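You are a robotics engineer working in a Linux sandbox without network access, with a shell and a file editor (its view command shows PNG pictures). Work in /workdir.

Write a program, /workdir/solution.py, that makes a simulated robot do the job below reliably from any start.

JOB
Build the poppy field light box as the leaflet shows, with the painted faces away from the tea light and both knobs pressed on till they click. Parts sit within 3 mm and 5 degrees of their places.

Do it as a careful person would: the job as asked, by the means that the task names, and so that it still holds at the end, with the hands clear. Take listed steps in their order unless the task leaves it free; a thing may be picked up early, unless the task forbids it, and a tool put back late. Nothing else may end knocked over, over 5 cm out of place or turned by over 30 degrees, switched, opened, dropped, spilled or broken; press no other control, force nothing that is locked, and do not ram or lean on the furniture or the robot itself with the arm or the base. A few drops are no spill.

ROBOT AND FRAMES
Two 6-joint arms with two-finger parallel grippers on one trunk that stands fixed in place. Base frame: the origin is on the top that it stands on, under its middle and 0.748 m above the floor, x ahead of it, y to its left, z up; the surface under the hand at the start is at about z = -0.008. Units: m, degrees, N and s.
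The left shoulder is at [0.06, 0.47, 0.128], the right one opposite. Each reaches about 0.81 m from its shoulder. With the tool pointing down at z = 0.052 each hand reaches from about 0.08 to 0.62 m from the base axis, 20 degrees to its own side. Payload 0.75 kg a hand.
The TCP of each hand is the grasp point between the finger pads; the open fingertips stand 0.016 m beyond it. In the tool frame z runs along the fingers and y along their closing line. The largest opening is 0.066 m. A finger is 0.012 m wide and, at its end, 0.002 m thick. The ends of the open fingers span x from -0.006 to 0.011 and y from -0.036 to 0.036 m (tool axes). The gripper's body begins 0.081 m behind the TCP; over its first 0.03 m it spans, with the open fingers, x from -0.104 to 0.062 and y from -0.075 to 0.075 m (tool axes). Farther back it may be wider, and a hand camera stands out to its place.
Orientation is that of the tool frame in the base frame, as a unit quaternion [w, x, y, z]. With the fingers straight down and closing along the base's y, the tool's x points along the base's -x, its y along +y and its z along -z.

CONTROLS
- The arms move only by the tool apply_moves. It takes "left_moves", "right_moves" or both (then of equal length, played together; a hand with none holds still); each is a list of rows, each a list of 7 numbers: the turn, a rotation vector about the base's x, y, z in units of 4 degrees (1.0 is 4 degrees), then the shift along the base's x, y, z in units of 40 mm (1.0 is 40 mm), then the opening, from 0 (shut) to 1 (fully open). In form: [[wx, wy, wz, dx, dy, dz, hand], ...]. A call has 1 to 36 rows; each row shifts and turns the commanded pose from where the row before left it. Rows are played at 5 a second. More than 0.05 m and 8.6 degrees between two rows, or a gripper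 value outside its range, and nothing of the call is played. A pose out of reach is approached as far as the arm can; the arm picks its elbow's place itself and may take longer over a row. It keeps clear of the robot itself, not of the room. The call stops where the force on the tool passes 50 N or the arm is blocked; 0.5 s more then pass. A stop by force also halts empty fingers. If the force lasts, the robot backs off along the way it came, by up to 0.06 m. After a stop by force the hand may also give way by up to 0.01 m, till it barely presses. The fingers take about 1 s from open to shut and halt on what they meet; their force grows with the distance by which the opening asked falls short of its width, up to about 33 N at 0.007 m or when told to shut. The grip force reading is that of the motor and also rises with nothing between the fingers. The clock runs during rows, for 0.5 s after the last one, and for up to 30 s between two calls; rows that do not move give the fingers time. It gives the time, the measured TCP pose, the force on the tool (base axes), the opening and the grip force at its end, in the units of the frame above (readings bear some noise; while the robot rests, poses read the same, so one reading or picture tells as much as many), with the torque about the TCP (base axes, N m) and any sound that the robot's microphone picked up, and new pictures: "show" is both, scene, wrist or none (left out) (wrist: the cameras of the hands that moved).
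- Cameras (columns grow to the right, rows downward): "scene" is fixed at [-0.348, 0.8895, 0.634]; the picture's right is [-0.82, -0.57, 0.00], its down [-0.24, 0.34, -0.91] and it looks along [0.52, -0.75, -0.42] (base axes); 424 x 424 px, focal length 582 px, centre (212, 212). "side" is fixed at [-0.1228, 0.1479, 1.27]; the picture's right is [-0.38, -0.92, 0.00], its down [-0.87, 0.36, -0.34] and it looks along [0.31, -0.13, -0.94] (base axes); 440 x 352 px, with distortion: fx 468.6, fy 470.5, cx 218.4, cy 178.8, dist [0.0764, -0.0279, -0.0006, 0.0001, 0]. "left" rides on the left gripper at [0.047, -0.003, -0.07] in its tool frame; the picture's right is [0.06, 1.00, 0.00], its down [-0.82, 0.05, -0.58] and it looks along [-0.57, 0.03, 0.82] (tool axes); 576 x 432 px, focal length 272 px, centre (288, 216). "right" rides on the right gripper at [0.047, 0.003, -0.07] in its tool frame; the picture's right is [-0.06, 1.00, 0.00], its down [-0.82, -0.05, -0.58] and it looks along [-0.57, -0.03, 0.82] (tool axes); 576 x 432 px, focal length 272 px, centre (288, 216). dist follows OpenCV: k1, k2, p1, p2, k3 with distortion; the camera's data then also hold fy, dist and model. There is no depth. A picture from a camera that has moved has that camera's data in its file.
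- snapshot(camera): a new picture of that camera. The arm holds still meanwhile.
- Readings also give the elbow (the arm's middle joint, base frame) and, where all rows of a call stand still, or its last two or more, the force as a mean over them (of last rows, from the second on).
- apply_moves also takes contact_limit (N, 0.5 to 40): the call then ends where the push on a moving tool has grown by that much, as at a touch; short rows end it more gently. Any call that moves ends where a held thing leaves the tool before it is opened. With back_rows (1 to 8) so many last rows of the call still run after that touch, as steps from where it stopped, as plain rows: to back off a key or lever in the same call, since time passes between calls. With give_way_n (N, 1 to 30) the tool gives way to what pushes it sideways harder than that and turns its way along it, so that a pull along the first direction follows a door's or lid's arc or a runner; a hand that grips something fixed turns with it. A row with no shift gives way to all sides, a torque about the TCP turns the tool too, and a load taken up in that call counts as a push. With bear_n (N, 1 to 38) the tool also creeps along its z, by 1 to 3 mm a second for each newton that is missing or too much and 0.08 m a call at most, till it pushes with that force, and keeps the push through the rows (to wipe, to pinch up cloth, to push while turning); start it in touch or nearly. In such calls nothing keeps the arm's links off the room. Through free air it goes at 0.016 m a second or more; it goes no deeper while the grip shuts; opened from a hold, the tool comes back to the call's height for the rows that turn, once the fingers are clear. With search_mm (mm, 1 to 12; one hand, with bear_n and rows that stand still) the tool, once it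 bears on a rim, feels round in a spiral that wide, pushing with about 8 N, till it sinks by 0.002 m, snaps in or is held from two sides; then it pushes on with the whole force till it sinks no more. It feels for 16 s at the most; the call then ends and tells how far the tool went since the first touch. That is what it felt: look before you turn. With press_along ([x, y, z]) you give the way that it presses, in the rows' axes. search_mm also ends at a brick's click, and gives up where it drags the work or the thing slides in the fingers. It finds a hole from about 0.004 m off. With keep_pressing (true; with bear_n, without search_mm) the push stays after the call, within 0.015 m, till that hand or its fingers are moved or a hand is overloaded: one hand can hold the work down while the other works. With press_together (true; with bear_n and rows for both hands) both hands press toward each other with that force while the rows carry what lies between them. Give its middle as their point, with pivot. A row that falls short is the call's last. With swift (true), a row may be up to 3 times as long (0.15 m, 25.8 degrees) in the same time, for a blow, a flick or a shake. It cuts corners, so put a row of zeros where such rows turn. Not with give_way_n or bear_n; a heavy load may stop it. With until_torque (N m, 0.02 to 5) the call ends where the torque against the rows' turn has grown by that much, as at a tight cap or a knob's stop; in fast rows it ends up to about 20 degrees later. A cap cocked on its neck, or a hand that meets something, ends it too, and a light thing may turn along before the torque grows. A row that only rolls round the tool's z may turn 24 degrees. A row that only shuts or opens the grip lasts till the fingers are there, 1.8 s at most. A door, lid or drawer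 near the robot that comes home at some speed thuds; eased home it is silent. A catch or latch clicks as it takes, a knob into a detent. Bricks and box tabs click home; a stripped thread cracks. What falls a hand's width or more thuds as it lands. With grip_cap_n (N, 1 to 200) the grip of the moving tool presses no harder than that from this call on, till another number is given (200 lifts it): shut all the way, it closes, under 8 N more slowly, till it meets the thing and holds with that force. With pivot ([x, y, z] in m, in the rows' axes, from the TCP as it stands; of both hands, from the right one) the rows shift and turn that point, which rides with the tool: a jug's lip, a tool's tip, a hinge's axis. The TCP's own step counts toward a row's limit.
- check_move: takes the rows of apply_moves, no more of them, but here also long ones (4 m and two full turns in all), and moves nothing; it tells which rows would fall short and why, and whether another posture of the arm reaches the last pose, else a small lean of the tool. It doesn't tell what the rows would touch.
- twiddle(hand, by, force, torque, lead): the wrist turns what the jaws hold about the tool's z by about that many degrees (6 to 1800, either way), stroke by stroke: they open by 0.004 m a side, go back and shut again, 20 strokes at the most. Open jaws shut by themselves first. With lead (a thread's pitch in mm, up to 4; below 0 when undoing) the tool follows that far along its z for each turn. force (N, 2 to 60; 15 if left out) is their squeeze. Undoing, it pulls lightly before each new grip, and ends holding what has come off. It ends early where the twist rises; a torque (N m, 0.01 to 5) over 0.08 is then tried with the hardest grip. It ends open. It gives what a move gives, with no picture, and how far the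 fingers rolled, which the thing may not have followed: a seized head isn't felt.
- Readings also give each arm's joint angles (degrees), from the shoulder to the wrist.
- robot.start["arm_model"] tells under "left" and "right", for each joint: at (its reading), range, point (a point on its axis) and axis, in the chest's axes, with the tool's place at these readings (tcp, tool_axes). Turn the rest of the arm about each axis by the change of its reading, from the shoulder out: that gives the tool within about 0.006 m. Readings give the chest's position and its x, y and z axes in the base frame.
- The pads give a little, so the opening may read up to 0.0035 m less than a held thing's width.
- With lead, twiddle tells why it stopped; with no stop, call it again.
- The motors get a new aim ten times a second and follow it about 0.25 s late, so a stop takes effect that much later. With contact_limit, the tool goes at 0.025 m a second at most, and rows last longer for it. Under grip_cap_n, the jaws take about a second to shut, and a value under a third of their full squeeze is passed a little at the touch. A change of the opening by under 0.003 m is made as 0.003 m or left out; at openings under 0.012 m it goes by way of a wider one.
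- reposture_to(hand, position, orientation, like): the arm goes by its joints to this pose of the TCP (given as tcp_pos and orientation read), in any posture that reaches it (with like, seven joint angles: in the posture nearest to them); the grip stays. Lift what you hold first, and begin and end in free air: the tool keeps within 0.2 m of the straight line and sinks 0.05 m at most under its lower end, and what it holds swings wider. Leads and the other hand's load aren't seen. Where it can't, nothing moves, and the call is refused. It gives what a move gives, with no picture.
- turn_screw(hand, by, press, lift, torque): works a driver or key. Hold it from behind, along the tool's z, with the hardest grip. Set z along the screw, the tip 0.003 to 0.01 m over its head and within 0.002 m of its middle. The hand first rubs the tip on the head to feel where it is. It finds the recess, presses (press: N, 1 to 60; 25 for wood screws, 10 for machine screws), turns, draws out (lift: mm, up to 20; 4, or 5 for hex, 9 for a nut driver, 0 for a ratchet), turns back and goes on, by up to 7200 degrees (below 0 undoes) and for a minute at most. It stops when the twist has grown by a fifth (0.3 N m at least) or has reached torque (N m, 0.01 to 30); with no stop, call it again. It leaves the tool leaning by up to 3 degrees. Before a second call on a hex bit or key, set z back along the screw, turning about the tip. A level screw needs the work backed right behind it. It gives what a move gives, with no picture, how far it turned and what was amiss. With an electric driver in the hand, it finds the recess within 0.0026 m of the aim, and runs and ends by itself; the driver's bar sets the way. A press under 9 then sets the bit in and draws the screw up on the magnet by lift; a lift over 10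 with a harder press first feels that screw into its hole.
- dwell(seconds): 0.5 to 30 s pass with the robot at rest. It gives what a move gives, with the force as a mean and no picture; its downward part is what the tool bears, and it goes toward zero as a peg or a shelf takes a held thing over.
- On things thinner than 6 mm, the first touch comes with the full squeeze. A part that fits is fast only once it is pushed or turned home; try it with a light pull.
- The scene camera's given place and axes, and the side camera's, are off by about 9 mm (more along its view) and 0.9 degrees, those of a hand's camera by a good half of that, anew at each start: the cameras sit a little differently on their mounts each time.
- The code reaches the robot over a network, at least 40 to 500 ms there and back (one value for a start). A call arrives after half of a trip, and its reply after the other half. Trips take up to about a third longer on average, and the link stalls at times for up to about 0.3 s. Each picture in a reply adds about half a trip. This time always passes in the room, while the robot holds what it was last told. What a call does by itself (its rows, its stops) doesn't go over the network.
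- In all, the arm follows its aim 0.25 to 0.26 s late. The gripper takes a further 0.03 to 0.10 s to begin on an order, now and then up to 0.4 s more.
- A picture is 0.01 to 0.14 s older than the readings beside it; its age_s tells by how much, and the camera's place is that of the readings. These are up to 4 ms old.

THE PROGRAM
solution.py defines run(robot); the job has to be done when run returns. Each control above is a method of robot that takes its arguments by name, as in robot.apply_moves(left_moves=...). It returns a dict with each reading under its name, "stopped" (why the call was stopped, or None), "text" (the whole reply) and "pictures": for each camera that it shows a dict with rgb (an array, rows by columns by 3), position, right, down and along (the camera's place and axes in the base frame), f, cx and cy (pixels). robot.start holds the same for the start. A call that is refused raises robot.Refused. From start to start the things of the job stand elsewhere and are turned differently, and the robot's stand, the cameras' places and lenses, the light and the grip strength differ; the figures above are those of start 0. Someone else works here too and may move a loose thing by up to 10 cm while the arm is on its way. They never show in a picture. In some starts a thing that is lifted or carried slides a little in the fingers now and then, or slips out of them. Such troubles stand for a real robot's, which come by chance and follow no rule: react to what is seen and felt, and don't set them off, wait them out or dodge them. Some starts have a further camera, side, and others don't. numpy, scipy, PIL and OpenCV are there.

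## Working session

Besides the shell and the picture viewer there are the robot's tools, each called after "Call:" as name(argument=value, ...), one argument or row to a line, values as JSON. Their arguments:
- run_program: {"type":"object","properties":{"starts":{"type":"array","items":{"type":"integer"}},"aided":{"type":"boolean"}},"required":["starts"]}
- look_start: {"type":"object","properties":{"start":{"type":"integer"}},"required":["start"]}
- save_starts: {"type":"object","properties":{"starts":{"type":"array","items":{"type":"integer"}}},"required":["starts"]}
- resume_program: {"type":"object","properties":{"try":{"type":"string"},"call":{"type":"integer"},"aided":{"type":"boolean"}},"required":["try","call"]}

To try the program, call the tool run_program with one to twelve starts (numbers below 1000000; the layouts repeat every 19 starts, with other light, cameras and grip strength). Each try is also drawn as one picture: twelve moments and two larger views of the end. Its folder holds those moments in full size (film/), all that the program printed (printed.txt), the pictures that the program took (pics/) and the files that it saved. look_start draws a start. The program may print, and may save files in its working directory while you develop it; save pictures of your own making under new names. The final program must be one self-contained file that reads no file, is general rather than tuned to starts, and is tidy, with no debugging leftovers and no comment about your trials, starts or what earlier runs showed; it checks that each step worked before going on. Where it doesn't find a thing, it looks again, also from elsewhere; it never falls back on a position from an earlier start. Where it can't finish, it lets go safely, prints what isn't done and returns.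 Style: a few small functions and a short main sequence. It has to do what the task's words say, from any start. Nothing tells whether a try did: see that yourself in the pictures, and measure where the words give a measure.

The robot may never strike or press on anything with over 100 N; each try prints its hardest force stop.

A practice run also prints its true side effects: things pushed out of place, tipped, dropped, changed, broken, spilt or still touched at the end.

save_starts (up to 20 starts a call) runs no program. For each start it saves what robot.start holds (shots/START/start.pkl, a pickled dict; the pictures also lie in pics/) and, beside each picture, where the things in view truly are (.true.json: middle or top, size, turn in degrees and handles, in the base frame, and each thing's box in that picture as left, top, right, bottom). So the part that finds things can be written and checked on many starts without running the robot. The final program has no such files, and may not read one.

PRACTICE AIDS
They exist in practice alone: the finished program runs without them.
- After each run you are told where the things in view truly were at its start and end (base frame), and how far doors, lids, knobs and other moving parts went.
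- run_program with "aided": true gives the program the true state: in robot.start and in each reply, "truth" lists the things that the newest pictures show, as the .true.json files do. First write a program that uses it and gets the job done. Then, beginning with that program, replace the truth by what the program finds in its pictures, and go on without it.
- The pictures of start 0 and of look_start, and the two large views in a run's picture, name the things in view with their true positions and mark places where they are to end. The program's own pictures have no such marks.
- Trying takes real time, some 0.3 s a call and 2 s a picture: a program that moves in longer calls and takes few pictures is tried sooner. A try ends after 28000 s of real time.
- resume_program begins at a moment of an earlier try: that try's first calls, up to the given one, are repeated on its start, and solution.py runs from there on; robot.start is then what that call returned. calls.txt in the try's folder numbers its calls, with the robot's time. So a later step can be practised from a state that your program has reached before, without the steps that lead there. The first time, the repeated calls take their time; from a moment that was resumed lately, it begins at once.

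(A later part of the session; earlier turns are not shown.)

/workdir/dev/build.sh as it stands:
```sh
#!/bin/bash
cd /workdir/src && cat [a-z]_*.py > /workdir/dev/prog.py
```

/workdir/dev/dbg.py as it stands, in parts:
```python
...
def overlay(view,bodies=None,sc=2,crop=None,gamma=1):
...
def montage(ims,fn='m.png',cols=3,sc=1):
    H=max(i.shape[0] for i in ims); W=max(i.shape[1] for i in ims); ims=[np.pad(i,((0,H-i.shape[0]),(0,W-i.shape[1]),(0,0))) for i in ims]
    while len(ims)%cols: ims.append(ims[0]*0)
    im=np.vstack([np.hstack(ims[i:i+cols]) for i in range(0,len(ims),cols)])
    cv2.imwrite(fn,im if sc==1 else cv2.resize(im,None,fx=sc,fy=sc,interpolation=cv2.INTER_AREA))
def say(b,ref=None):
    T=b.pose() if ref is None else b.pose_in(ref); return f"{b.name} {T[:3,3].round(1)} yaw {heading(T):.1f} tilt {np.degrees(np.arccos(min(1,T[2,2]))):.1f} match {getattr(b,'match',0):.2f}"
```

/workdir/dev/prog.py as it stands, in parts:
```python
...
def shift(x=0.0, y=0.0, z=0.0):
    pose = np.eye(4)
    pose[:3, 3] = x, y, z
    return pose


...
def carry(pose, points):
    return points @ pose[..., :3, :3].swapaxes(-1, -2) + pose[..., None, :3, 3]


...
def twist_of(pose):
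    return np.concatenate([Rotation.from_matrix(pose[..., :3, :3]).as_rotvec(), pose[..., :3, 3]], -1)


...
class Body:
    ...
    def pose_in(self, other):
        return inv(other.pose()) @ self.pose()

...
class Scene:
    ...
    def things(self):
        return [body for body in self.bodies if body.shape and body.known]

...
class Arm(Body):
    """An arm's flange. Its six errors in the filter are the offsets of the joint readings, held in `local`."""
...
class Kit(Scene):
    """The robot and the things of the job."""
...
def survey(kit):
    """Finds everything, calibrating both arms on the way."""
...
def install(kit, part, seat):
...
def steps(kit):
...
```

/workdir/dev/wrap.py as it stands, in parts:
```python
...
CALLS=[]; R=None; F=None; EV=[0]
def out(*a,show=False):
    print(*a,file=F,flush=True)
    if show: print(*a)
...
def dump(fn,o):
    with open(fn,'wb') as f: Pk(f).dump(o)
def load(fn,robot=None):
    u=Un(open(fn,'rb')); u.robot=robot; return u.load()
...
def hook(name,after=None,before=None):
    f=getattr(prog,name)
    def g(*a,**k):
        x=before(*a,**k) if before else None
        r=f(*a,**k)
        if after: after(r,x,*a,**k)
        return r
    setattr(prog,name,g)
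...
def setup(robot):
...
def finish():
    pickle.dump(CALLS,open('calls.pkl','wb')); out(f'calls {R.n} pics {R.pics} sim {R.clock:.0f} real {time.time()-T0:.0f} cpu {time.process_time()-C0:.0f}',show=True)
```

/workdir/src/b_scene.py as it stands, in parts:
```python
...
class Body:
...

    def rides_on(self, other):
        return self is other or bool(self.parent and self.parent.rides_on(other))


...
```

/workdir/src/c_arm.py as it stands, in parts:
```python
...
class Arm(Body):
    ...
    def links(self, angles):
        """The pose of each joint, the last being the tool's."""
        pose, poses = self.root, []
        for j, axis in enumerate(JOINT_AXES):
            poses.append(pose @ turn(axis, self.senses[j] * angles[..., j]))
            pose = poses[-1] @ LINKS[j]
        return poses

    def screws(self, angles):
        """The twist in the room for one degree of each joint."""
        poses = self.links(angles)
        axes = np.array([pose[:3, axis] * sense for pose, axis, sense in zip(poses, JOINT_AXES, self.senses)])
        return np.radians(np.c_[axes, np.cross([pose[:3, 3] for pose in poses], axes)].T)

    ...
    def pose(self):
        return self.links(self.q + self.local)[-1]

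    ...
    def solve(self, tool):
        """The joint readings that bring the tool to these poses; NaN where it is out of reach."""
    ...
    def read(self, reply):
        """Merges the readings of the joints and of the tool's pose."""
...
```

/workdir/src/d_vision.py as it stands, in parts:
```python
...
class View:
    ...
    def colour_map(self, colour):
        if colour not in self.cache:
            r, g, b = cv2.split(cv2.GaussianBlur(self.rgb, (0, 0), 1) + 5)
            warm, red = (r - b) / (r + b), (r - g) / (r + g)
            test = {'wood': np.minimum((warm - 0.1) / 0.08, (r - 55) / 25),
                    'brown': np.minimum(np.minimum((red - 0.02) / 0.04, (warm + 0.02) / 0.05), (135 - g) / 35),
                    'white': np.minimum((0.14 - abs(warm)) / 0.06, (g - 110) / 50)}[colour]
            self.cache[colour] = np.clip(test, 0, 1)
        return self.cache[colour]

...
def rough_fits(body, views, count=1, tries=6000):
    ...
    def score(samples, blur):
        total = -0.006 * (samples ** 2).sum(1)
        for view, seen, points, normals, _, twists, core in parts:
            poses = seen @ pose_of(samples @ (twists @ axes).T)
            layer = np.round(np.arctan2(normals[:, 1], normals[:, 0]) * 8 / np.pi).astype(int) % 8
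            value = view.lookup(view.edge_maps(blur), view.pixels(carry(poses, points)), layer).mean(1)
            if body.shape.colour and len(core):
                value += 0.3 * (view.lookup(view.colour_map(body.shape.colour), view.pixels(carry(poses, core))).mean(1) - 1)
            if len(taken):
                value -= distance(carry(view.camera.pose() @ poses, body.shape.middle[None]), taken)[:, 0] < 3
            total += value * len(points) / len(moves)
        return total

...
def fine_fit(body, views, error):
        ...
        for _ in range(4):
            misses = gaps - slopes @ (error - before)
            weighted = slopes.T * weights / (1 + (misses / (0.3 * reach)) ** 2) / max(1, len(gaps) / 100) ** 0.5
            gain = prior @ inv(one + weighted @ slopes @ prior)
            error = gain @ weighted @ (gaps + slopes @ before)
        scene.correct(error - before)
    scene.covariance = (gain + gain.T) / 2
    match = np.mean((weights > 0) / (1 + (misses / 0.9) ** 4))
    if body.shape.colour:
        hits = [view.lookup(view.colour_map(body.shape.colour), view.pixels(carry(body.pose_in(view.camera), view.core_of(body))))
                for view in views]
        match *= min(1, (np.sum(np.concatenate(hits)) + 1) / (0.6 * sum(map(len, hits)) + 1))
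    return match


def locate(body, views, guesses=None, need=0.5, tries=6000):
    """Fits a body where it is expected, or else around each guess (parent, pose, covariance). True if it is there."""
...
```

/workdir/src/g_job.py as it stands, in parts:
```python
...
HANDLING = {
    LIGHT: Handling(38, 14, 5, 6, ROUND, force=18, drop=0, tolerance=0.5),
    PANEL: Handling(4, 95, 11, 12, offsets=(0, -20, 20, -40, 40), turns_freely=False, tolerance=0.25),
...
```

View /workdir/start0/pics/000_side.png

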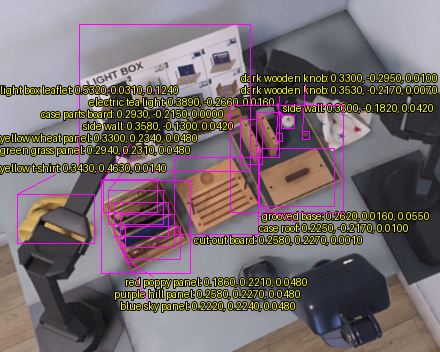

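View /workdir/start0/pics/000_scene.png

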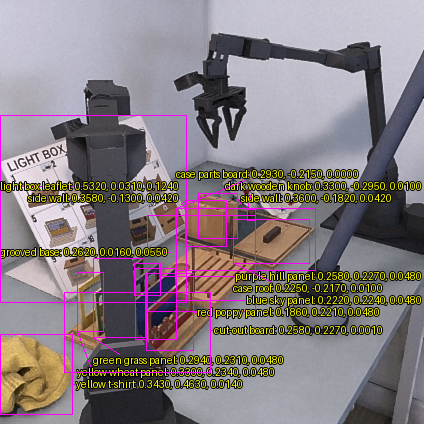

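```bash
cd /workdir; cat runs/006_start2/calls.txt | head -12 | cut -c1-200; cat runs/006_start2/dev.txt | cut -c1-170 | head -90; python -c "
import pickle
c=pickle.load(open('runs/006_start2/calls.pkl','rb'))
print(c[0][3]['text']); print(c[0][3].keys())
l=pickle.load(open('runs/004_start0/log.pkl','rb'))
print(l[3][1]['truth'] if 'truth' in l[3][1] else l[3][1].keys())
" | cut -c1-1500
```

```text
1 1.8 s apply_moves
2 9.6 s apply_moves
3 10.4 s apply_moves
4 11.4 s apply_moves
5 15.8 s apply_moves
6 20.5 s apply_moves
7 20.6 s snapshot
8 30.6 s apply_moves
9 30.7 s snapshot
10 37.3 s apply_moves
11 37.4 s snapshot
12 41.4 s apply_moves
  travel c3 left [ 37. -17.  99.   0.  97.   2.] err [-0.7 -1.5  1.   0.5 -0.1 -0.7]
  travel c5 right [ 37. -15.  98.   1.  97.   2.] err [-0.9 -0.3 -0.3  0.6  0.4 -0.8]
  travel c6 right [72.  4. 80. -0. 94.  7.] err [ 0.4  0.7  0.2  0.3 -0.   0.5]
  ev001 c7 r G36 ok  base [269.1 -38.8   0. ] yaw 0.2 tilt 0.0 match 0.94 on table n [458] 3.4s
  travel c8 right [  65.   25.   65.  -13.   84. -121.] err [ 0.3  1.7 -2.  -0.4  2.3 -0.4]
  ev002 c9 r  ok  base [265.9 -38.8   0. ] yaw 0.8 tilt 0.0 match 0.95 on table n [432] 0.2s
  travel c10 right [ 54.  -4. 107.  14.  58. -39.] err [-0.4 -1.8  1.8  1.2 -1.3 -0.2]
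  ev003 c11 r  ok  base [265.4 -39.1   0. ] yaw -0.1 tilt 0.0 match 0.95 on table n [434] 0.2s
  travel c12 right [55.  5. 87. -1. 79.  5.] err [ 0.2  0.2  0.6 -0.7 -1.   0.1]
  ev004 c13 r  ok  base [267.7 -40.8   0. ] yaw -0.3 tilt 0.0 match 0.95 on table n [407] 0.2s
  ev005 c13 r G1 ok  leaflet [463.1 -33.7   0. ] yaw -94.5 tilt 0.0 match 0.85 on table n [73] 0.1s
  travel c15 right [ 74.   9. 100. -71.  59. -87.] err [ 0.7  0.7 -1.4  1.4  1.  -1.7]
  ev006 c16 r  ok  leaflet [460.3 -31.4   0. ] yaw -94.0 tilt 0.0 match 0.57 on table n [54] 0.1s
  ev007 c16 r  ok  base [257.8 -36.    0. ] yaw 1.0 tilt 0.0 match 0.90 on table n [210] 0.1s
  travel c19 right [ 23.  20.  61.  37.  70. 122.] err [-0.  -0.2  0.6 -3.6 -0.6  3.7]
  ev008 c20 r  ok  leaflet [468.5 -36.6   0. ] yaw -95.2 tilt 0.0 match 0.82 on table n [86] 0.1s
  ev009 c20 r  ok  base [263.9 -37.6   0. ] yaw 0.2 tilt 0.0 match 0.75 on table n [56] 0.0s
  travel c21 right [ 43. -10.  91.  17.  86. 122.] err [ 0.4 -0.9  0.2 -0.2 -0.1 -0.1]
  ev010 c22 r  ok  base [264.1 -37.8   0. ] yaw 0.3 tilt 0.0 match 0.97 on table n [331] 0.2s
  ev011 c22 r G4 ok  parts board [ 288.9 -262.     0. ] yaw -96.3 tilt 0.0 match 0.98 on table n [197] 0.2s
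  travel c24 right [ 75.  13.  88. -25. 105. -53.] err [-0.9  0.8 -0.7  2.2  0.8 -1.8]
  ev012 c25 r  ok  parts board [ 289.8 -263.8    0. ] yaw -96.6 tilt 0.0 match 0.90 on table n [162] 0.1s
  ev013 c25 r  ok  base [264.  -37.7   0. ] yaw 0.3 tilt 0.0 match 0.98 on table n [231] 0.1s
  travel c26 right [ 41. -11. 112.  13.  81.  67.] err [ 0.4 -1.7  1.2 -1.  -1.3  1.1]
  ev014 c27 r  ok  parts board [ 289.  -263.2    0. ] yaw -96.5 tilt 0.0 match 0.96 on table n [147] 0.1s
  ev015 c27 r  ok  base [263.9 -38.    0. ] yaw 0.2 tilt 0.0 match 0.95 on table n [175] 0.1s
  travel c28 right [ 37. -15.  98.   1.  97.   1.] err [-0.9 -0.  -0.6  0.9  0.5 -1.3]
  travel c29 left [ 50.  -7. 100.   3.  96.  15.] err [ 0.3  0.1  0.9  0.3 -0.4  0.6]
  ev016 c30 l  ok  base [267.2 -39.5   0. ] yaw -0.2 tilt 0.0 match 0.65 on table n [39] 0.1s
  ev017 c30 l G4 ok  panel rack [320.7 178.1   0. ] yaw -97.9 tilt 0.0 match 0.91 on table n [541] 0.3s
  travel c31 left [ 75.  24.  72. -36. 108. -63.] err [ 0.1  1.2 -1.4 -0.   1.3 -1.2]
  ev018 c32 l  ok  panel rack [315.2 179.8   0. ] yaw -97.4 tilt 0.0 match 0.91 on table n [547] 0.1s
  ev019 c32 l  ok  base [257.9 -35.1   0. ] yaw 1.0 tilt 0.0 match 0.93 on table n [164] 0.1s
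  travel c33 left [  47.   13.   72.    0.   95. -144.] err [ 0.3  0.6 -0.6 -1.2  1.2  1.2]
  ev020 c34 l  ok  panel rack [315.  178.9   0. ] yaw -97.5 tilt 0.0 match 0.90 on table n [440] 0.1s
  ev021 c34 l  ok  base [258.6 -35.8   0. ] yaw 0.9 tilt 0.0 match 0.93 on table n [266] 0.1s
  travel c36 left [69. 37. 46.  1. 94. 40.] err [-0.2 -1.9  3.4  1.  -3.5 -0. ]
  ev022 c37 l  ok  base [258.3 -35.8   0. ] yaw 1.0 tilt 0.0 match 0.96 on table n [392] 0.2s
  travel c38 left [ 63.  -4. 101.  -3.  80.  70.] err [ 0.4 -0.9 -0.6 -1.2  0.2  0.6]
  ev023 c39 l  ok  panel rack [315.1 178.7   0. ] yaw -97.5 tilt 0.0 match 0.91 on table n [128] 0.1s
  ev024 c39 l  ok  panel [  0.1 -72.    5.9] yaw -0.0 tilt 0.1 match 0.97 on panel rack n [80] 0.0s
  ev025 c39 l  ok  panel [  0.  -36.    5.9] yaw -0.1 tilt 0.1 match 0.92 on panel rack n [78] 0.0s
  ev026 c39 l  ok  panel [ 0. -0.  6.] yaw -0.0 tilt 0.1 match 0.96 on panel rack n [54] 0.0s
  ev027 c39 l  ok  panel [ 0. 36.  6.] yaw -0.0 tilt 0.0 match 0.98 on panel rack n [51] 0.0s
  ev028 c39 l  ok  panel [ 0. 72.  6.] yaw -0.0 tilt 0.0 match 0.96 on panel rack n [49] 0.0s
  ev029 c39 l  ok  base [258.7 -36.    0. ] yaw 0.9 tilt 0.0 match 0.93 on table n [244] 0.1s
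  travel c40 left [ 37. -14.  97.   2.  96.   2.] err [-0.8  0.8 -1.4  1.5  1.3 -0.9]
  travel c41 right [ 47.  -1.  80.  -8. 111. -51.] err [ 0.1  1.9 -0.8  0.5  0.7  0.2]
  ev030 c42 r  ok  base [258.6 -36.1   0. ] yaw 0.9 tilt 0.0 match 0.96 on table n [472] 0.2s
  ev031 c42 r  ok  parts board [ 286.5 -261.4   -0. ] yaw -95.9 tilt 0.0 match 0.86 on table n [197] 0.0s
  ev032 c42 r  ok  panel rack [315.1 178.5   0. ] yaw -97.6 tilt 0.0 match 0.92 on table n [200] 0.0s
  ev033 c42 r G36 ok  roof [ 218.7 -254.9    6. ] yaw 84.1 tilt 0.0 match 0.96 on table n [203] 2.6s
  ev034 c42 r G36 ok  side wall [ 357.2 -239.     6. ] yaw -5.9 tilt 0.0 match 0.94 on table n [132] 2.4s
  ev035 c42 r G36 ok  side wall [ 362.6 -187.3    6. ] yaw -5.9 tilt 0.0 match 0.95 on table n [102] 2.5s
  ev036 c42 r G4 ok  tea light [ 357.3 -296.3    6. ] yaw 0.1 tilt 0.0 match 0.94 on table n [77] 0.1s
  ev037 c42 r G52 ok  knob [ 312.  -346.7    6. ] yaw -0.5 tilt 0.0 match 0.78 on table n [46] 1.2s
  ev038 c42 r G52 ok  knob [ 219.4 -220.5   14. ] yaw -90.5 tilt 83.2 match 0.88 on table n [15] 1.3s
  travel c43 right [ 37. -17.  99.   0.  96.   3.] err [-0.1 -1.4  0.8 -0.  -0.8  0.1]
base [258.6 -36.3  -1.5] yaw 0.9 tilt 0.0 match 0.96
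parts board [ 286.4 -261.6   -1.5] yaw -95.9 tilt 0.0 match 0.86
panel rack [315.1 178.5  -1.5] yaw -97.6 tilt 0.0 match 0.92
leaflet [463.7 -33.3  -1.5] yaw -94.7 tilt 0.0 match 0.82
tea light [ 357.3 -296.3    4.5] yaw 0.1 tilt 0.0 match 0.94
roof [ 218.7 -254.9    4.5] yaw 84.1 tilt 0.0 match 0.96
red panel [243.7 187.8   4.5] yaw -97.6 tilt 0.1 match 0.97
blue panel [279.4 183.2   4.4] yaw -97.7 tilt 0.1 match 0.92
purple panel [315.1 178.4   4.5] yaw -97.6 tilt 0.1 match 0.96
green panel [350.8 173.7   4.5] yaw -97.6 tilt 0.0 match 0.98
yellow panel [386.5 169.    4.5] yaw -97.6 tilt 0.0 match 0.96
side wall [ 357.2 -239.     4.5] yaw -5.9 tilt 0.0 match 0.94
side wall [ 362.6 -187.3    4.5] yaw -5.9 tilt 0.0 match 0.95
knob [ 312.  -346.7    4.5] yaw -0.5 tilt 0.0 match 0.78
knob [ 219.4 -220.5   12.5] yaw -90.5 tilt 83.2 match 0.88
[-0.34 -0.34 -0.03 -0.3   2.29 -0.01] [ 0.63  0.1   1.33 -0.97 -1.5   0.46] [0.2  0.85 0.45 0.25 0.3  0.28]
[ 0.52  0.11 -0.28 -0.38  0.41 -0.03] [ 0.69  0.22  0.27 -0.95 -0.54  0.49] [0.2  0.84 0.44 0.25 0.28 0.26]
calls 43 pics 15 sim 153 real 140 cpu 20
clock: 1.8
left_tcp_pos: [0.3208, 0.04, 0.2491]
left_orientation: [-0.003, 0.0, 1.0, 0.003]
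left_force: [2.1, -1.8, -3.5]
left_ft_torque: [-0.16, -0.17, 0.01]
left_gripper_width: 0.0659
left_finger_force: 0.0
left_joint angles: [58.7, 37.1, 0.0, 29.9, 0.1, 113.5, 58.7]
left_elbow: [0.179, 0.2752, 0.3309]
right_tcp_pos: [0.2986, -0.1889, 0.304]
right_orientation: [-0.005, -0.002, 1.0, -0.006]
right_force: [0.6, 0.3, 0.0]
right_ft_torque: [0.06, 0.03, 0.03]
right_gripper_width: 0.0659
right_finger_force: 0.2
right_joint angles: [49.7, 4.5, 0.0, 69.8, 0.0, 106.6, 49.4]
right_elbow: [0.114, -0.4068, 0.4221]
left joints allow a turn about the tool's z of: [230.0, -110.0]
chest position: [-0.0, 0.0, 0.1279]
chest axes: [[1.0, 0.0, 0.0], [0.0, 1.0, 0.0], [0.0, 0.0, 1.0]]
dict_keys(['stopped', 'text', 'clock', 'left_tcp_pos', 'left_orientation', 'left_force', 'left_ft_torque', 'left_gripper_width', 'left_finger_force', 'left_joint angles', 'left_elbow', 'right_tcp_pos', 'right_orientation', 'right_force', 'right_ft_torque', 'right_gripper_width', 'right_finger_force', 'right_joint angles', 'right_elbow', "left joints allow a turn about the tool's z of", 'chest position', 'chest axes'])
[{'name': 'grooved base', 'centre': [0.262, 0.016, 0.055], 'size': [0.184, 0.158, 0.126], 'yaw': -85.0, 'tilt': 0, 'foot_top_z': [-0.008, 0.118]}, {'name': 'green grass panel', 'centre': [0.294, 0.231, 0.048], 'size': [0.14, 0.004, 0.1], 'yaw': -85.0, 'tilt': 0, 'foot_top_z': [-0.002, 0.098]}, {'name': 'red poppy panel', 'centre': [0.186, 0.221, 0.048], 'size': [0.14, 0.004, 0.1], 'yaw': -85.0, 'tilt': 0, 'foot_top_z': [-0.002, 0.098]}, {'name': 'yellow wheat panel', 'centre': [0.33, 0.234, 0.048], 'size': [0.14, 0.004, 0.1], 'yaw': -85.0, 'tilt': 0, 'foot_top_z': [-0.002, 0.098]}, {'name': 'purple hill panel', 'centre': [0.258, 0.227, 0.048], 'size': [0.14, 0.004, 0.1], 'yaw': -85.0, 'tilt':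 0, 'foot_top_z': [-0.002, 0.098]}, {'name': 'blue sky panel', 'centre': [0.222, 0.224, 0.048], 'size': [0.14, 0.004, 0.1], 'yaw': -85.0, 'tilt': 0, 'foot_top_z': [-0.002, 0.098]}, {'name': 'side wall', 'centre': [0.358, -0.13, 0.042], 'size': [0.014, 0.104, 0.089], 'yaw': -88.0, 'tilt': 0, 'foot_top_z': [-0.002, 0.086]}, {'name': 'side wall', 'centre': [0.36, -0.182, 0.042], 'size': [0.014, 0.104, 0.089], 'yaw': -88.0, 'tilt': 0, 'foot_top_z': [-0.002, 0.086]}, {'name': 'case roof', 'centre': [0.225, -0.217, 0.01], 'size': [0.184, 0.108, 0.025], 'yaw': -88.0, 'tilt': 0, 'foot_top_z': [-0.002, 0.023]}, {'name': 'electric tea light', 'centre': [0.389, -0.266, 0.016], 'size': [0.038, 0.038, 0.037], 'yaw': -88.0, 'tilt': 0, 'foot_top_z': [-0.002, 0.035]}, {'name': 'dark wooden knob', 'centre
```

```bash
cd /workdir; cat > solution.py <<'EOF'
import sys; sys.path.insert(0,'/workdir/dev')
import wrap
def run(robot): wrap.main(robot)
EOF
cat >> dev/wrap.py <<'EOF'
def truth_of(body):
    key={'base':'grooved','tea light':'tea light','roof':'roof','side wall':'side wall','knob':'knob','blue panel':'blue sky','purple panel':'purple hill','yellow panel':'wheat','red panel':'poppy p','green panel':'grass'}.get(body.name)
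    ts=[t for t in (CALLS[-1][3].get('truth') or []) if key and key in t['name']] if CALLS else []
    if not ts: return None
    c=carry(body.pose(),body.shape.middle[None])[0]
    return min(ts,key=lambda t:norm(np.array(t['centre'])*1000-c))
def main(robot):
    import json
    cfg=json.load(open('/workdir/dev/cfg.json'))
    R=setup(robot)
    hook('lower',lambda r,x,kit,arm,part,parent,seat,height,*a,**k: out(f' lower c{R.n} h{height:.1f} stays {r:.1f} rel',(inv(seat)@part.pose_in(parent))[:3,3].round(1),np.degrees(twist_of(inv(seat)@part.pose_in(parent))[:3]).round(1)))
    def pl(r,x,kit,part,seat):
        arm,g,par,p=r[:4]; out(f'PLAN c{R.n}',part.name,arm.side,'tilt %.0f/%.0f'%tuple(np.degrees(np.arccos(-.99999*(q@g)[2,2])) for q in (part.pose(),par.pose()@p)),par.name,p[:3,3].round())
    hook('plan',pl)
    def me(r,x,kit,arm,part,*a,**k):
        out(f' measure c{R.n} in base',part.pose_in(kit.base)[:3,3].round(1),'in tool',part.local[:3,3].round(1))
    hook('measure',me)
    sq=Arm.squeeze
    def squeeze(s,grip,**k):
        r=sq(s,grip,**k); out(f' squeeze c{R.n} {grip} -> {s.opening:.1f} F',r[s.side+'_finger_force']); return r
    Arm.squeeze=squeeze
    try:
        if cfg.get('state'):
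            kit,done,start=load(cfg['state'],R); R.start=start; R.n=int(cfg['state'].split('state')[-1][:-4])
        else:
            kit=Kit(R); done=0
            prog.survey(kit)
            for b in kit.things(): out(dbg.say(b))
            for a in kit.arms: out(a.local,a.sag,a.play)
        todo=list(steps(kit))
        for i in range(done,cfg.get('upto',99)):
            dump(f'state{R.n}.pkl',(kit,i,R.start))
            if i>=len(todo): break
            out(f'STEP {i} c{R.n}',todo[i][0].name)
            prog.install(kit,*todo[i])
        out('END')
    except Exception: out(traceback.format_exc()); print(traceback.format_exc()[-300:])
    finish()
EOF
echo '{}' > dev/cfg.json; dev/build.sh; cd dev; python -c "import wrap"
```

```text
(no output)
```

Call:
run_program(
  starts=[0,5,7],
  aided=true,
)

```text
start 0: the program ran to its end; ended at 226 s after 61 calls; force stops 0; side effects: scene light broken; scene light is still touched; picture: runs/007_start0/film.png
truly, at the start (base frame, m): grooved base middle [0.262, 0.016, 0.055], turned -85.0 degrees; green grass panel middle [0.294, 0.231, 0.048], turned -85.0 degrees; red poppy panel middle [0.186, 0.221, 0.048], turned -85.0 degrees; yellow wheat panel middle [0.33, 0.234, 0.048], turned -85.0 degrees; purple hill panel middle [0.258, 0.227, 0.048], turned -85.0 degrees; blue sky panel middle [0.222, 0.224, 0.048], turned -85.0 degrees; side wall middle [0.358, -0.13, 0.042], turned -88.0 degrees; side wall middle [0.36, -0.182, 0.042], turned -88.0 degrees; case roof middle [0.225, -0.217, 0.01], turned -88.0 degrees; electric tea light middle [0.389, -0.266, 0.016], turned -88.0 degrees; dark wooden knob middle [0.353, -0.217, 0.007], turned 97.0 degrees; dark wooden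 knob middle [0.33, -0.295, 0.01], turned -88.0 degrees; light box leaflet middle [0.532, 0.031, 0.124], turned -89.0 degrees; cut-out board middle [0.258, 0.227, 0.001], turned -85.0 degrees; case parts board middle [0.293, -0.215, 0.0], turned -88.0 degrees; yellow t-shirt middle [0.343, 0.463, 0.014], its own corners (two of the hem, then the upper outer ends) [[0.317, 0.414, -0.007], [0.285, 0.474, -0.007], [0.312, 0.51, -0.007], [0.414, 0.387, -0.007]], the middle of its top edge [0.334, 0.491, 0.022], 29% lying open
truly, at the end (base frame, m): grooved base middle [0.262, 0.016, 0.055], turned -85.0 degrees; green grass panel middle [0.294, 0.231, 0.048], turned -85.0 degrees; red poppy panel middle [0.186, 0.221, 0.048], turned -85.0 degrees; yellow wheat panel middle [0.33, 0.234, 0.048], turned -85.0 degrees; purple hill panel middle [0.258, 0.227, 0.048], turned -85.0 degrees; blue sky panel middle [0.222, 0.224, 0.048], turned -85.0 degrees; side wall middle [0.358, -0.13, 0.042], turned -88.0 degrees; side wall middle [0.36, -0.182, 0.042], turned -88.0 degrees; case roof middle [0.225, -0.217, 0.01], turned -88.0 degrees; electric tea light middle [0.316, 0.021, 0.168], turned 47.0 degrees; dark wooden knob middle [0.357, -0.216, 0.007], turned 32.0 degrees; dark wooden knob middle [0.33, -0.295, 0.01], turned -88.0 degrees; light box leaflet middle [0.532, 0.031, 0.124], turned -89.0 degrees; cut-out board middle [0.258, 0.227, 0.001], turned -85.0 degrees; case parts board middle [0.293, -0.215, 0.0], turned -88.0 degrees; yellow t-shirt middle [0.343, 0.463, 0.014], its own corners (two of the hem, then the upper outer ends) [[0.317, 0.414, -0.007], [0.285, 0.474, -0.007], [0.312, 0.51, -0.007], [0.414, 0.387, -0.007]], the middle of its top edge [0.334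, 0.491, 0.022], 29% lying open
asure(kit, arm, part, own=False)
    ~~~~~~~^^^^^^^^^^^^^^^^^^^^^^^^^^^
  File "/workdir/dev/wrap.py", line 39, in g
    r=f(*a,**k)
  File "/workdir/dev/prog.py", line 1155, in measure
    raise Trouble(f'the {part.name} is not seen in the hand')
prog.Trouble: the tea light is not seen in the hand

calls 61 pics 19 sim 225 real 212 cpu 27

start 5: the program ran to its end; ended at 195 s after 53 calls; force stops 0; side effects: scene light is still touched; picture: runs/007_start5/film.png
truly, at the start (base frame, m): grooved base middle [0.315, 0.007, 0.057], turned 88.0 degrees; green grass panel middle [0.317, 0.227, 0.05], turned -90.0 degrees; red poppy panel middle [0.209, 0.228, 0.05], turned -90.0 degrees; yellow wheat panel middle [0.353, 0.227, 0.05], turned -90.0 degrees; purple hill panel middle [0.281, 0.227, 0.05], turned -90.0 degrees; blue sky panel middle [0.245, 0.228, 0.05], turned -90.0 degrees; side wall middle [0.367, -0.143, 0.045], turned -90.0 degrees; side wall middle [0.367, -0.195, 0.045], turned -90.0 degrees; case roof middle [0.231, -0.224, 0.013], turned -90.0 degrees; electric tea light middle [0.393, -0.28, 0.019], turned -90.0 degrees; dark wooden knob middle [0.333, -0.253, 0.013], turned -90.0 degrees; dark wooden knob middle [0.333, -0.307, 0.013], turned -90.0 degrees; case parts board middle [0.299, -0.225, 0.002], turned -90.0 degrees; cut-out board middle [0.281, 0.227, 0.003], turned -90.0 degrees; light box leaflet middle [0.547, -0.005, 0.127], turned -90.0 degrees; napkin middle [0.395, -0.436, 0.022], its own corners [[0.411, -0.357, -0.003], [0.492, -0.486, 0.002], [0.359, -0.538, -0.005], [0.264, -0.39, -0.005]], 31% lying open
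truly, at the end (base frame, m): grooved base middle [0.315, 0.007, 0.057], turned 88.0 degrees; green grass panel middle [0.317, 0.227, 0.05], turned -90.0 degrees; red poppy panel middle [0.209, 0.228, 0.05], turned -90.0 degrees; yellow wheat panel middle [0.353, 0.227, 0.05], turned -90.0 degrees; purple hill panel middle [0.281, 0.227, 0.05], turned -90.0 degrees; blue sky panel middle [0.245, 0.228, 0.05], turned -90.0 degrees; side wall middle [0.367, -0.143, 0.045], turned -90.0 degrees; side wall middle [0.367, -0.195, 0.045], turned -90.0 degrees; case roof middle [0.231, -0.224, 0.013], turned -90.0 degrees; electric tea light middle [0.262, 0.009, 0.162], turned -61.0 degrees; dark wooden knob middle [0.333, -0.253, 0.013], turned -90.0 degrees; dark wooden knob middle [0.333, -0.307, 0.013], turned -90.0 degrees; light box leaflet middle [0.547, -0.005, 0.127], turned -90.0 degrees; cut-out board middle [0.281, 0.227, 0.003], turned -90.0 degrees; case parts board middle [0.299, -0.225, 0.002], turned -90.0 degrees; yellow t-shirt middle [0.376, 0.45, 0.017], its own corners (two of the hem, then the upper outer ends) [[0.348, 0.403, -0.004], [0.318, 0.463, -0.004], [0.347, 0.498, -0.005], [0.443, 0.371, -0.005]], the middle of its top edge [0.368, 0.479, 0.024], 29% lying open
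asure(kit, arm, part, own=False)
    ~~~~~~~^^^^^^^^^^^^^^^^^^^^^^^^^^^
  File "/workdir/dev/wrap.py", line 39, in g
    r=f(*a,**k)
  File "/workdir/dev/prog.py", line 1155, in measure
    raise Trouble(f'the {part.name} is not seen in the hand')
prog.Trouble: the tea light is not seen in the hand

calls 53 pics 17 sim 195 real 185 cpu 26

start 7: the program ran to its end; ended at 255 s after 68 calls; force stops 0; side effects: scene light is still touched; picture: runs/007_start7/film.png
truly, at the start (base frame, m): grooved base middle [0.224, 0.042, 0.053], turned -13.0 degrees; green grass panel middle [0.251, 0.258, 0.046], turned -89.0 degrees; red poppy panel middle [0.143, 0.255, 0.046], turned -89.0 degrees; yellow wheat panel middle [0.287, 0.259, 0.046], turned -89.0 degrees; purple hill panel middle [0.215, 0.257, 0.046], turned -89.0 degrees; blue sky panel middle [0.179, 0.256, 0.046], turned -89.0 degrees; side wall middle [0.321, -0.132, 0.04], turned -88.0 degrees; side wall middle [0.323, -0.184, 0.04], turned -88.0 degrees; case roof middle [0.188, -0.219, 0.009], turned -88.0 degrees; electric tea light middle [0.343, -0.285, 0.015], turned -173.0 degrees; dark wooden knob middle [0.273, -0.229, 0.006], turned -176.0 degrees; dark wooden knob middle [0.294, -0.297, 0.009], turned -88.0 degrees; light box leaflet middle [0.49, 0.031, 0.123], turned -88.0 degrees; case parts board middle [0.256, -0.217, -0.002], turned -88.0 degrees; cut-out board middle [0.215, 0.257, -0.001], turned -89.0 degrees; napkin middle [0.361, -0.424, 0.018], its own corners [[0.374, -0.344, -0.008], [0.462, -0.469, -0.003], [0.331, -0.527, -0.01], [0.229, -0.384, -0.009]], 31% lying open
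truly, at the end (base frame, m): grooved base middle [0.224, 0.042, 0.053], turned -13.0 degrees; green grass panel middle [0.251, 0.258, 0.046], turned -89.0 degrees; red poppy panel middle [0.143, 0.255, 0.046], turned -89.0 degrees; yellow wheat panel middle [0.287, 0.259, 0.046], turned -89.0 degrees; purple hill panel middle [0.215, 0.257, 0.046], turned -89.0 degrees; blue sky panel middle [0.179, 0.256, 0.046], turned -89.0 degrees; side wall middle [0.321, -0.132, 0.04], turned -88.0 degrees; side wall middle [0.323, -0.184, 0.04], turned -88.0 degrees; case roof middle [0.188, -0.219, 0.009], turned -88.0 degrees; electric tea light middle [0.236, 0.095, 0.03], turned 99.0 degrees; dark wooden knob middle [0.272, -0.233, 0.005], turned -110.0 degrees; dark wooden knob middle [0.294, -0.297, 0.009], turned -88.0 degrees; cut-out board middle [0.215, 0.257, -0.001], turned -89.0 degrees; light box leaflet middle [0.49, 0.031, 0.123], turned -88.0 degrees; case parts board middle [0.256, -0.217, -0.002], turned -88.0 degrees; yellow t-shirt middle [0.301, 0.461, 0.012], its own corners (two of the hem, then the upper outer ends) [[0.276, 0.412, -0.008], [0.243, 0.472, -0.008], [0.27, 0.508, -0.009], [0.372, 0.386, -0.009]], the middle of its top edge [0.292, 0.49, 0.02], 29% lying open
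ne 1198, in fit
    measure(kit, arm, part)
    ~~~~~~~^^^^^^^^^^^^^^^^
  File "/workdir/dev/wrap.py", line 39, in g
    r=f(*a,**k)
  File "/workdir/dev/prog.py", line 1155, in measure
    raise Trouble(f'the {part.name} is not seen in the hand')
prog.Trouble: the tea light is not seen in the hand

calls 68 pics 22 sim 254 real 243 cpu 39
```

```bash
cd /workdir; for s in 0 5 7; do echo == $s; sed -n '/STEP 0/,/Traceback/p' runs/007_start$s/dev.txt | cut -c1-200; done; grep -n "!" runs/007_start0/dev.txt | head; head -12 runs/007_start0/dev.txt
```

```text
== 0
STEP 0 c43 tea light
PLAN c43 tea light right tilt 10/10 base [ 0. 54. 10.]
  travel c44 right [ 27.  15. 101.   7.  68.  62.] err [ 0.2  0.9 -0.2 -0.2 -0.1  0.3]
  ev037 c45 r  BAD tea light [ 386.  -266.4    6. ] yaw 0.3 tilt 0.0 match 0.12 on table n [76] 0.2s
  travel c46 right [ 39.  14.  63.   6.  95. 125.] err [-0.1 -0.2  0.1 -0.3  0.3 -0.3]
  ev038 c47 r  ok  base [261.3  16.6  -0. ] yaw -85.2 tilt 0.0 match 0.94 on table n [106] 0.1s
  ev039 c47 r  ok  parts board [ 290.6 -213.9    0. ] yaw -88.3 tilt 0.0 match 0.98 on table n [174] 0.0s
  ev040 c47 r G4 ok  tea light [ 368.5 -291.3    6. ] yaw 0.3 tilt 0.0 match 0.97 on table n [75] 0.2s
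  TROUBLE 47 the tea light had moved
PLAN c47 tea light right tilt 10/10 base [ 0. 54. 10.]
  travel c48 right [ 32.  15. 101.  -4.  73.  -8.] err [ 0.   0.4 -0.1 -0.1 -0.2  0.3]
  ev041 c49 r  ok  tea light [ 369.3 -290.8    6. ] yaw -1.6 tilt 0.0 match 0.87 on table n [76] 0.1s
  settle 1.28 in 2
  settle 0.52 in 0
 squeeze c54 0 -> 33.8 F 14.4
  travel c58 right [  67.   43.   35.  -12.   98. -110.] err [ 0.1  0.4 -0.6 -0.3  0.3  0.2]
  travel c60 left [  38.   42.   50.   35.  100. -112.] err [ 0.3  1.3 -0.5 -0.4  0.4  0.2]
  ev042 c61 l  BAD tea light [-3.1  0.  22.5] yaw -139.6 tilt 170.0 match 0.58 on right tool n [50] 0.1s
  ev043 c61 l  BAD tea light [-3.1  0.  22.5] yaw -139.6 tilt 170.0 match 0.59 on right tool n [50] 0.0s
  TROUBLE 61 the tea light is not seen in the hand
Traceback (most recent call last):
== 5
STEP 0 c39 tea light
PLAN c39 tea light right tilt 0/0 base [ 0. 54. 10.]
  travel c40 right [  28.   13.  103.    3.   68. -114.] err [ 0.1  1.1 -0.2 -0.4  0.2 -0.3]
  ev039 c41 r  ok  tea light [ 403.1 -280.2    6. ] yaw -2.2 tilt 0.0 match 0.94 on table n [74] 0.1s
  settle 1.34 in 0
  settle 1.24 in 3
 squeeze c47 0 -> 35.6 F 16.8
  travel c50 right [  65.   36.   48.    3.   99. -105.] err [-0.1  0.5  0.1 -0.  -0.4  0.2]
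  travel c52 left [  41.   44.   46.   33.  106. -112.] err [ 0.1  0.8  0.3 -0.2 -0.3 -0.2]
  ev040 c53 l  BAD tea light [ 0.7 -0.  22.5] yaw -40.0 tilt 180.0 match 0.35 on right tool n [53] 0.1s
  ev041 c53 l  BAD tea light [ 0.7 -0.  22.5] yaw -40.0 tilt 180.0 match 0.40 on right tool n [53] 0.0s
  TROUBLE 53 the tea light is not seen in the hand
Traceback (most recent call last):
== 7
STEP 0 c51 tea light
PLAN c51 tea light right tilt 20/20 base [ 0. 54. 10.]
  travel c52 right [  22.   16.  103.   16.   77. -142.] err [ 0.1  1.1 -0.1  0.2 -0.7  0. ]
  ev045 c53 r  ok  tea light [ 349.6 -285.2    6. ] yaw -5.0 tilt 0.0 match 0.95 on table n [76] 0.1s
  settle 0.86 in 0
  settle 0.56 in 3
 squeeze c59 0 -> 35.7 F 17.8
  travel c63 right [73. 36. 49. -1. 77.  3.] err [-0.1  0.4 -0.3  0.1  0.6 -0.1]
  travel c64 left [  31.   17.   92.   37.   90. -117.] err [-0.1  0.9  0.3 -0.1 -0.7 -0.1]
  ev046 c65 l  ok  tea light [ 4.9  0.3 26.3] yaw -20.8 tilt 163.8 match 0.80 on right tool n [64] 0.1s
  ev047 c65 l  ok  base [229.  42.  -0.] yaw -12.5 tilt 0.0 match 0.92 on table n [475] 0.1s
 measure c65 in base [  0.   54.5 155.5] in tool [ 4.6  0.4 26.2]
  settle 0.64 in 0
 lower c66 h11.0 stays 0.6 rel [ 0.1  0.6 11.6] [-0.2  0.4 -0.6]
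  ev048 c68 l+r  BAD tea light [ 4.6  0.4 26.2] yaw -20.8 tilt 163.8 match 0.59 on right tool n [55, 66] 0.3s
  ev049 c68 l+r  BAD tea light [ 4.6  0.4 26.2] yaw -20.8 tilt 163.8 match 0.57 on right tool n [55, 66] 0.1s
  TROUBLE 68 the tea light is not seen in the hand
Traceback (most recent call last):
```

View /workdir/runs/007_start0/film.png

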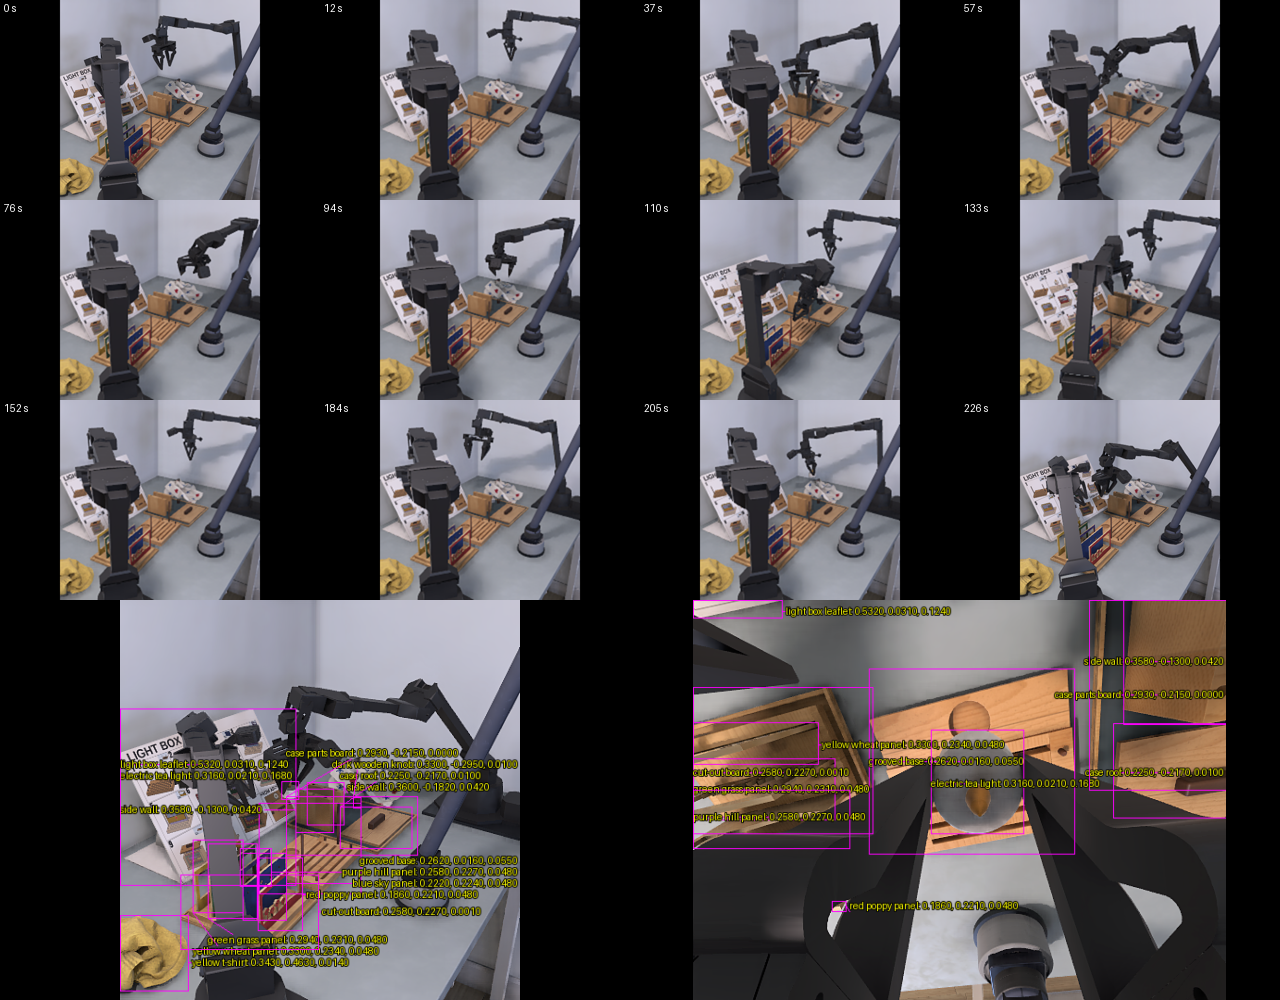

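```bash
cd /workdir/dev; cat > ev.py <<'EOF'
"""ev.py run:ev ... : refit and show"""
from wrap import *
from dbg import *
import glob
ims=[]; half=90; refit=True; sc=2; gamma=.7; allb=False
for a in sys.argv[1:]:
    if a[0]=='-':
        if a=='-n': refit=False
        elif a=='-a': allb=True
        elif a[1]=='s': sc=float(a[2:])
        else: half=int(a[1:])
        continue
    r,es=a.split(':')
    for e in es.split(','):
        body,views,guesses,aa,k=load(glob.glob(f'/workdir/runs/*{r}/ev{int(e):03d}.pkl')[0])
        if refit:
            k['need']=0.05; locate(body,views,guesses,*aa,**k)
        print(r,e,say(body,body.parent))
        for v in views: ims.append(overlay(v,None if allb else [body],sc,(body,half) if half else None,gamma))
montage(ims,'m.png',min(len(ims),max(1,int(1500//ims[0].shape[1]))))
EOF
python ev.py -80 007_start0:42 007_start5:40 007_start7:46,48 007_start0:41 007_start5:39 007_start7:45
```

```text
007_start0 42 tea light [-3.8  0.  20.9] yaw -139.5 tilt 168.6 match 0.58
007_start5 40 tea light [ 2.1  0.1 21.3] yaw -40.0 tilt 178.7 match 0.43
007_start7 46 tea light [ 4.5  0.1 26.7] yaw -20.8 tilt 163.0 match 0.78
007_start7 48 tea light [ 5.3  0.3 25.5] yaw -21.1 tilt 160.4 match 0.59
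007_start0 41 tea light [ 369.3 -290.8    6. ] yaw -1.6 tilt 0.0 match 0.87
007_start5 39 tea light [ 403.1 -280.2    6. ] yaw -2.2 tilt 0.0 match 0.94
007_start7 45 tea light [ 349.6 -285.3    6. ] yaw -5.0 tilt 0.0 match 0.94
```

View /workdir/dev/m.png

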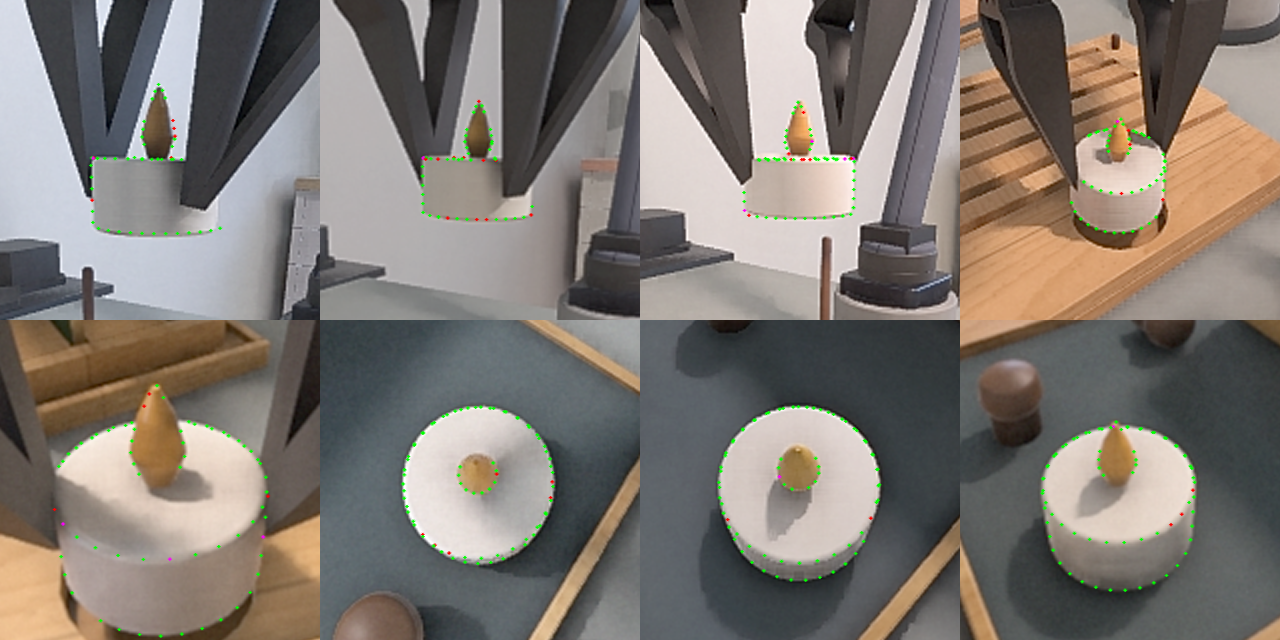

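```bash
cd /workdir/dev; cat > stiff.py <<'EOF'
from wrap import *
import glob
D={'left':[], 'right':[]}
for run in sorted(glob.glob('/workdir/runs/007*')):
    calls=pickle.load(open(run+'/calls.pkl','rb')); kit,_,start=load(glob.glob(run+'/state*.pkl')[0])
    for arm in kit.arms:
        cmd=None; s=arm.side
        for n,name,kw,o in calls:
            if name=='reposture_to' and kw['hand']==s:
                cmd=shift(*np.multiply(kw['position'],1000)); cmd[:3,:3]=Rotation.from_quat(np.roll(kw['orientation'],-1)).as_matrix()
            elif name=='apply_moves' and s+'_moves' in kw and cmd is not None:
                for r in kw[s+'_moves']:
                    cmd[:3,:3]=Rotation.from_rotvec(np.array(r[:3])*4,degrees=True).as_matrix()@cmd[:3,:3]; cmd[:3,3]+=np.array(r[3:6])*40
            else: continue
            arm.read(o); aim=arm.solve(cmd@arm.tool.local)+arm.local
            S=arm.screws(arm.q)*180/np.pi; p=arm.links(arm.q)[-1][:3,3]
            F=np.array(o[s+'_force']); T=np.array(o[s+'_ft_torque'])
            tau=S[:3].T@(T+np.cross(p/1000,F))+S[3:].T@F/1000
            D[s].append(np.r_[aim-arm.q,tau])
for s in D:
    d=np.array(D[s]); print(s,len(d))
    for j in range(6):
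        k,b=np.polyfit(d[:,j],d[:,6+j],1); print(j,'k Nm/deg %.3f off %.2f corr %.2f'%(k,b,np.corrcoef(d[:,j],d[:,6+j])[0,1]),'sd',d[:,j].std().round(2),d[:,6+j].std().round(2),'mean',d[:,j].mean().round(2))
EOF
python stiff.py
```

```text
left 35
0 k Nm/deg 0.507 off 0.12 corr 0.16 sd 0.19 0.61 mean 0.02
1 k Nm/deg -0.050 off 0.33 corr -0.06 sd 0.57 0.5 mean -0.73
2 k Nm/deg -3.783 off -1.41 corr -0.84 sd 0.43 1.95 mean -0.51
3 k Nm/deg -0.170 off -0.01 corr -0.23 sd 0.27 0.2 mean 0.07
4 k Nm/deg 1.945 off 0.10 corr 0.39 sd 0.28 1.4 mean 0.06
5 k Nm/deg -0.065 off 0.00 corr -0.47 sd 0.27 0.04 mean -0.04
right 89
0 k Nm/deg -1.255 off -0.13 corr -0.30 sd 0.18 0.77 mean -0.01
1 k Nm/deg -0.773 off -0.59 corr -0.44 sd 0.57 0.99 mean -0.9
2 k Nm/deg -2.838 off -0.93 corr -0.66 sd 0.46 2.0 mean -0.3
3 k Nm/deg -0.223 off 0.01 corr -0.29 sd 0.25 0.19 mean -0.03
4 k Nm/deg 0.092 off 0.08 corr 0.02 sd 0.25 1.49 mean -0.01
5 k Nm/deg -0.027 off -0.00 corr -0.28 sd 0.31 0.03 mean 0.01
```

```bash
cd /workdir; python - <<'EOF'
import re
p='src/d_vision.py'; s=open(p).read()
s=s.replace("if body.shape.colour and len(core):","if body.colour() and len(core):")
s=s.replace("view.colour_map(body.shape.colour)","view.colour_map(body.colour())")
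s=s.replace("    if body.shape.colour:\n","    if body.colour():\n")
s=s.replace("'white': np.minimum((0.14 - abs(warm)) / 0.06, (g - 110) / 50)","'white': np.minimum((0.17 - abs(warm)) / 0.06, (g - 85) / 50)")
open(p,'w').write(s)
p='src/b_scene.py'; s=open(p).read()
s=s.replace("""    def rides_on(self, other):
        return self is other or bool(self.parent and self.parent.rides_on(other))
""","""    def colour(self):
        \"\"\"The colour that tells it from its surroundings, while it lies on the table.\"\"\"
        return self.shape.colour if self.parent is self.scene.table else None
""")
open(p,'w').write(s)
p='src/g_job.py'; s=open(p).read()
s=s.replace("force=18,","force=6,")
open(p,'w').write(s)
EOF
grep -n rides_on src/*.py; dev/build.sh; cd dev;  python ev.py -80 007_start0:42 007_start5:40 007_start7:46,48
```

```text
007_start0 42 tea light [-4.1  0.  21.4] yaw -139.3 tilt 167.6 match 0.83
007_start5 40 tea light [ 2.5  0.2 21.5] yaw -40.0 tilt 179.2 match 0.75
007_start7 46 tea light [ 5.3  0.2 26.9] yaw -20.8 tilt 163.3 match 0.78
007_start7 48 tea light [ 5.3  0.3 25.5] yaw -21.1 tilt 160.4 match 0.88
```

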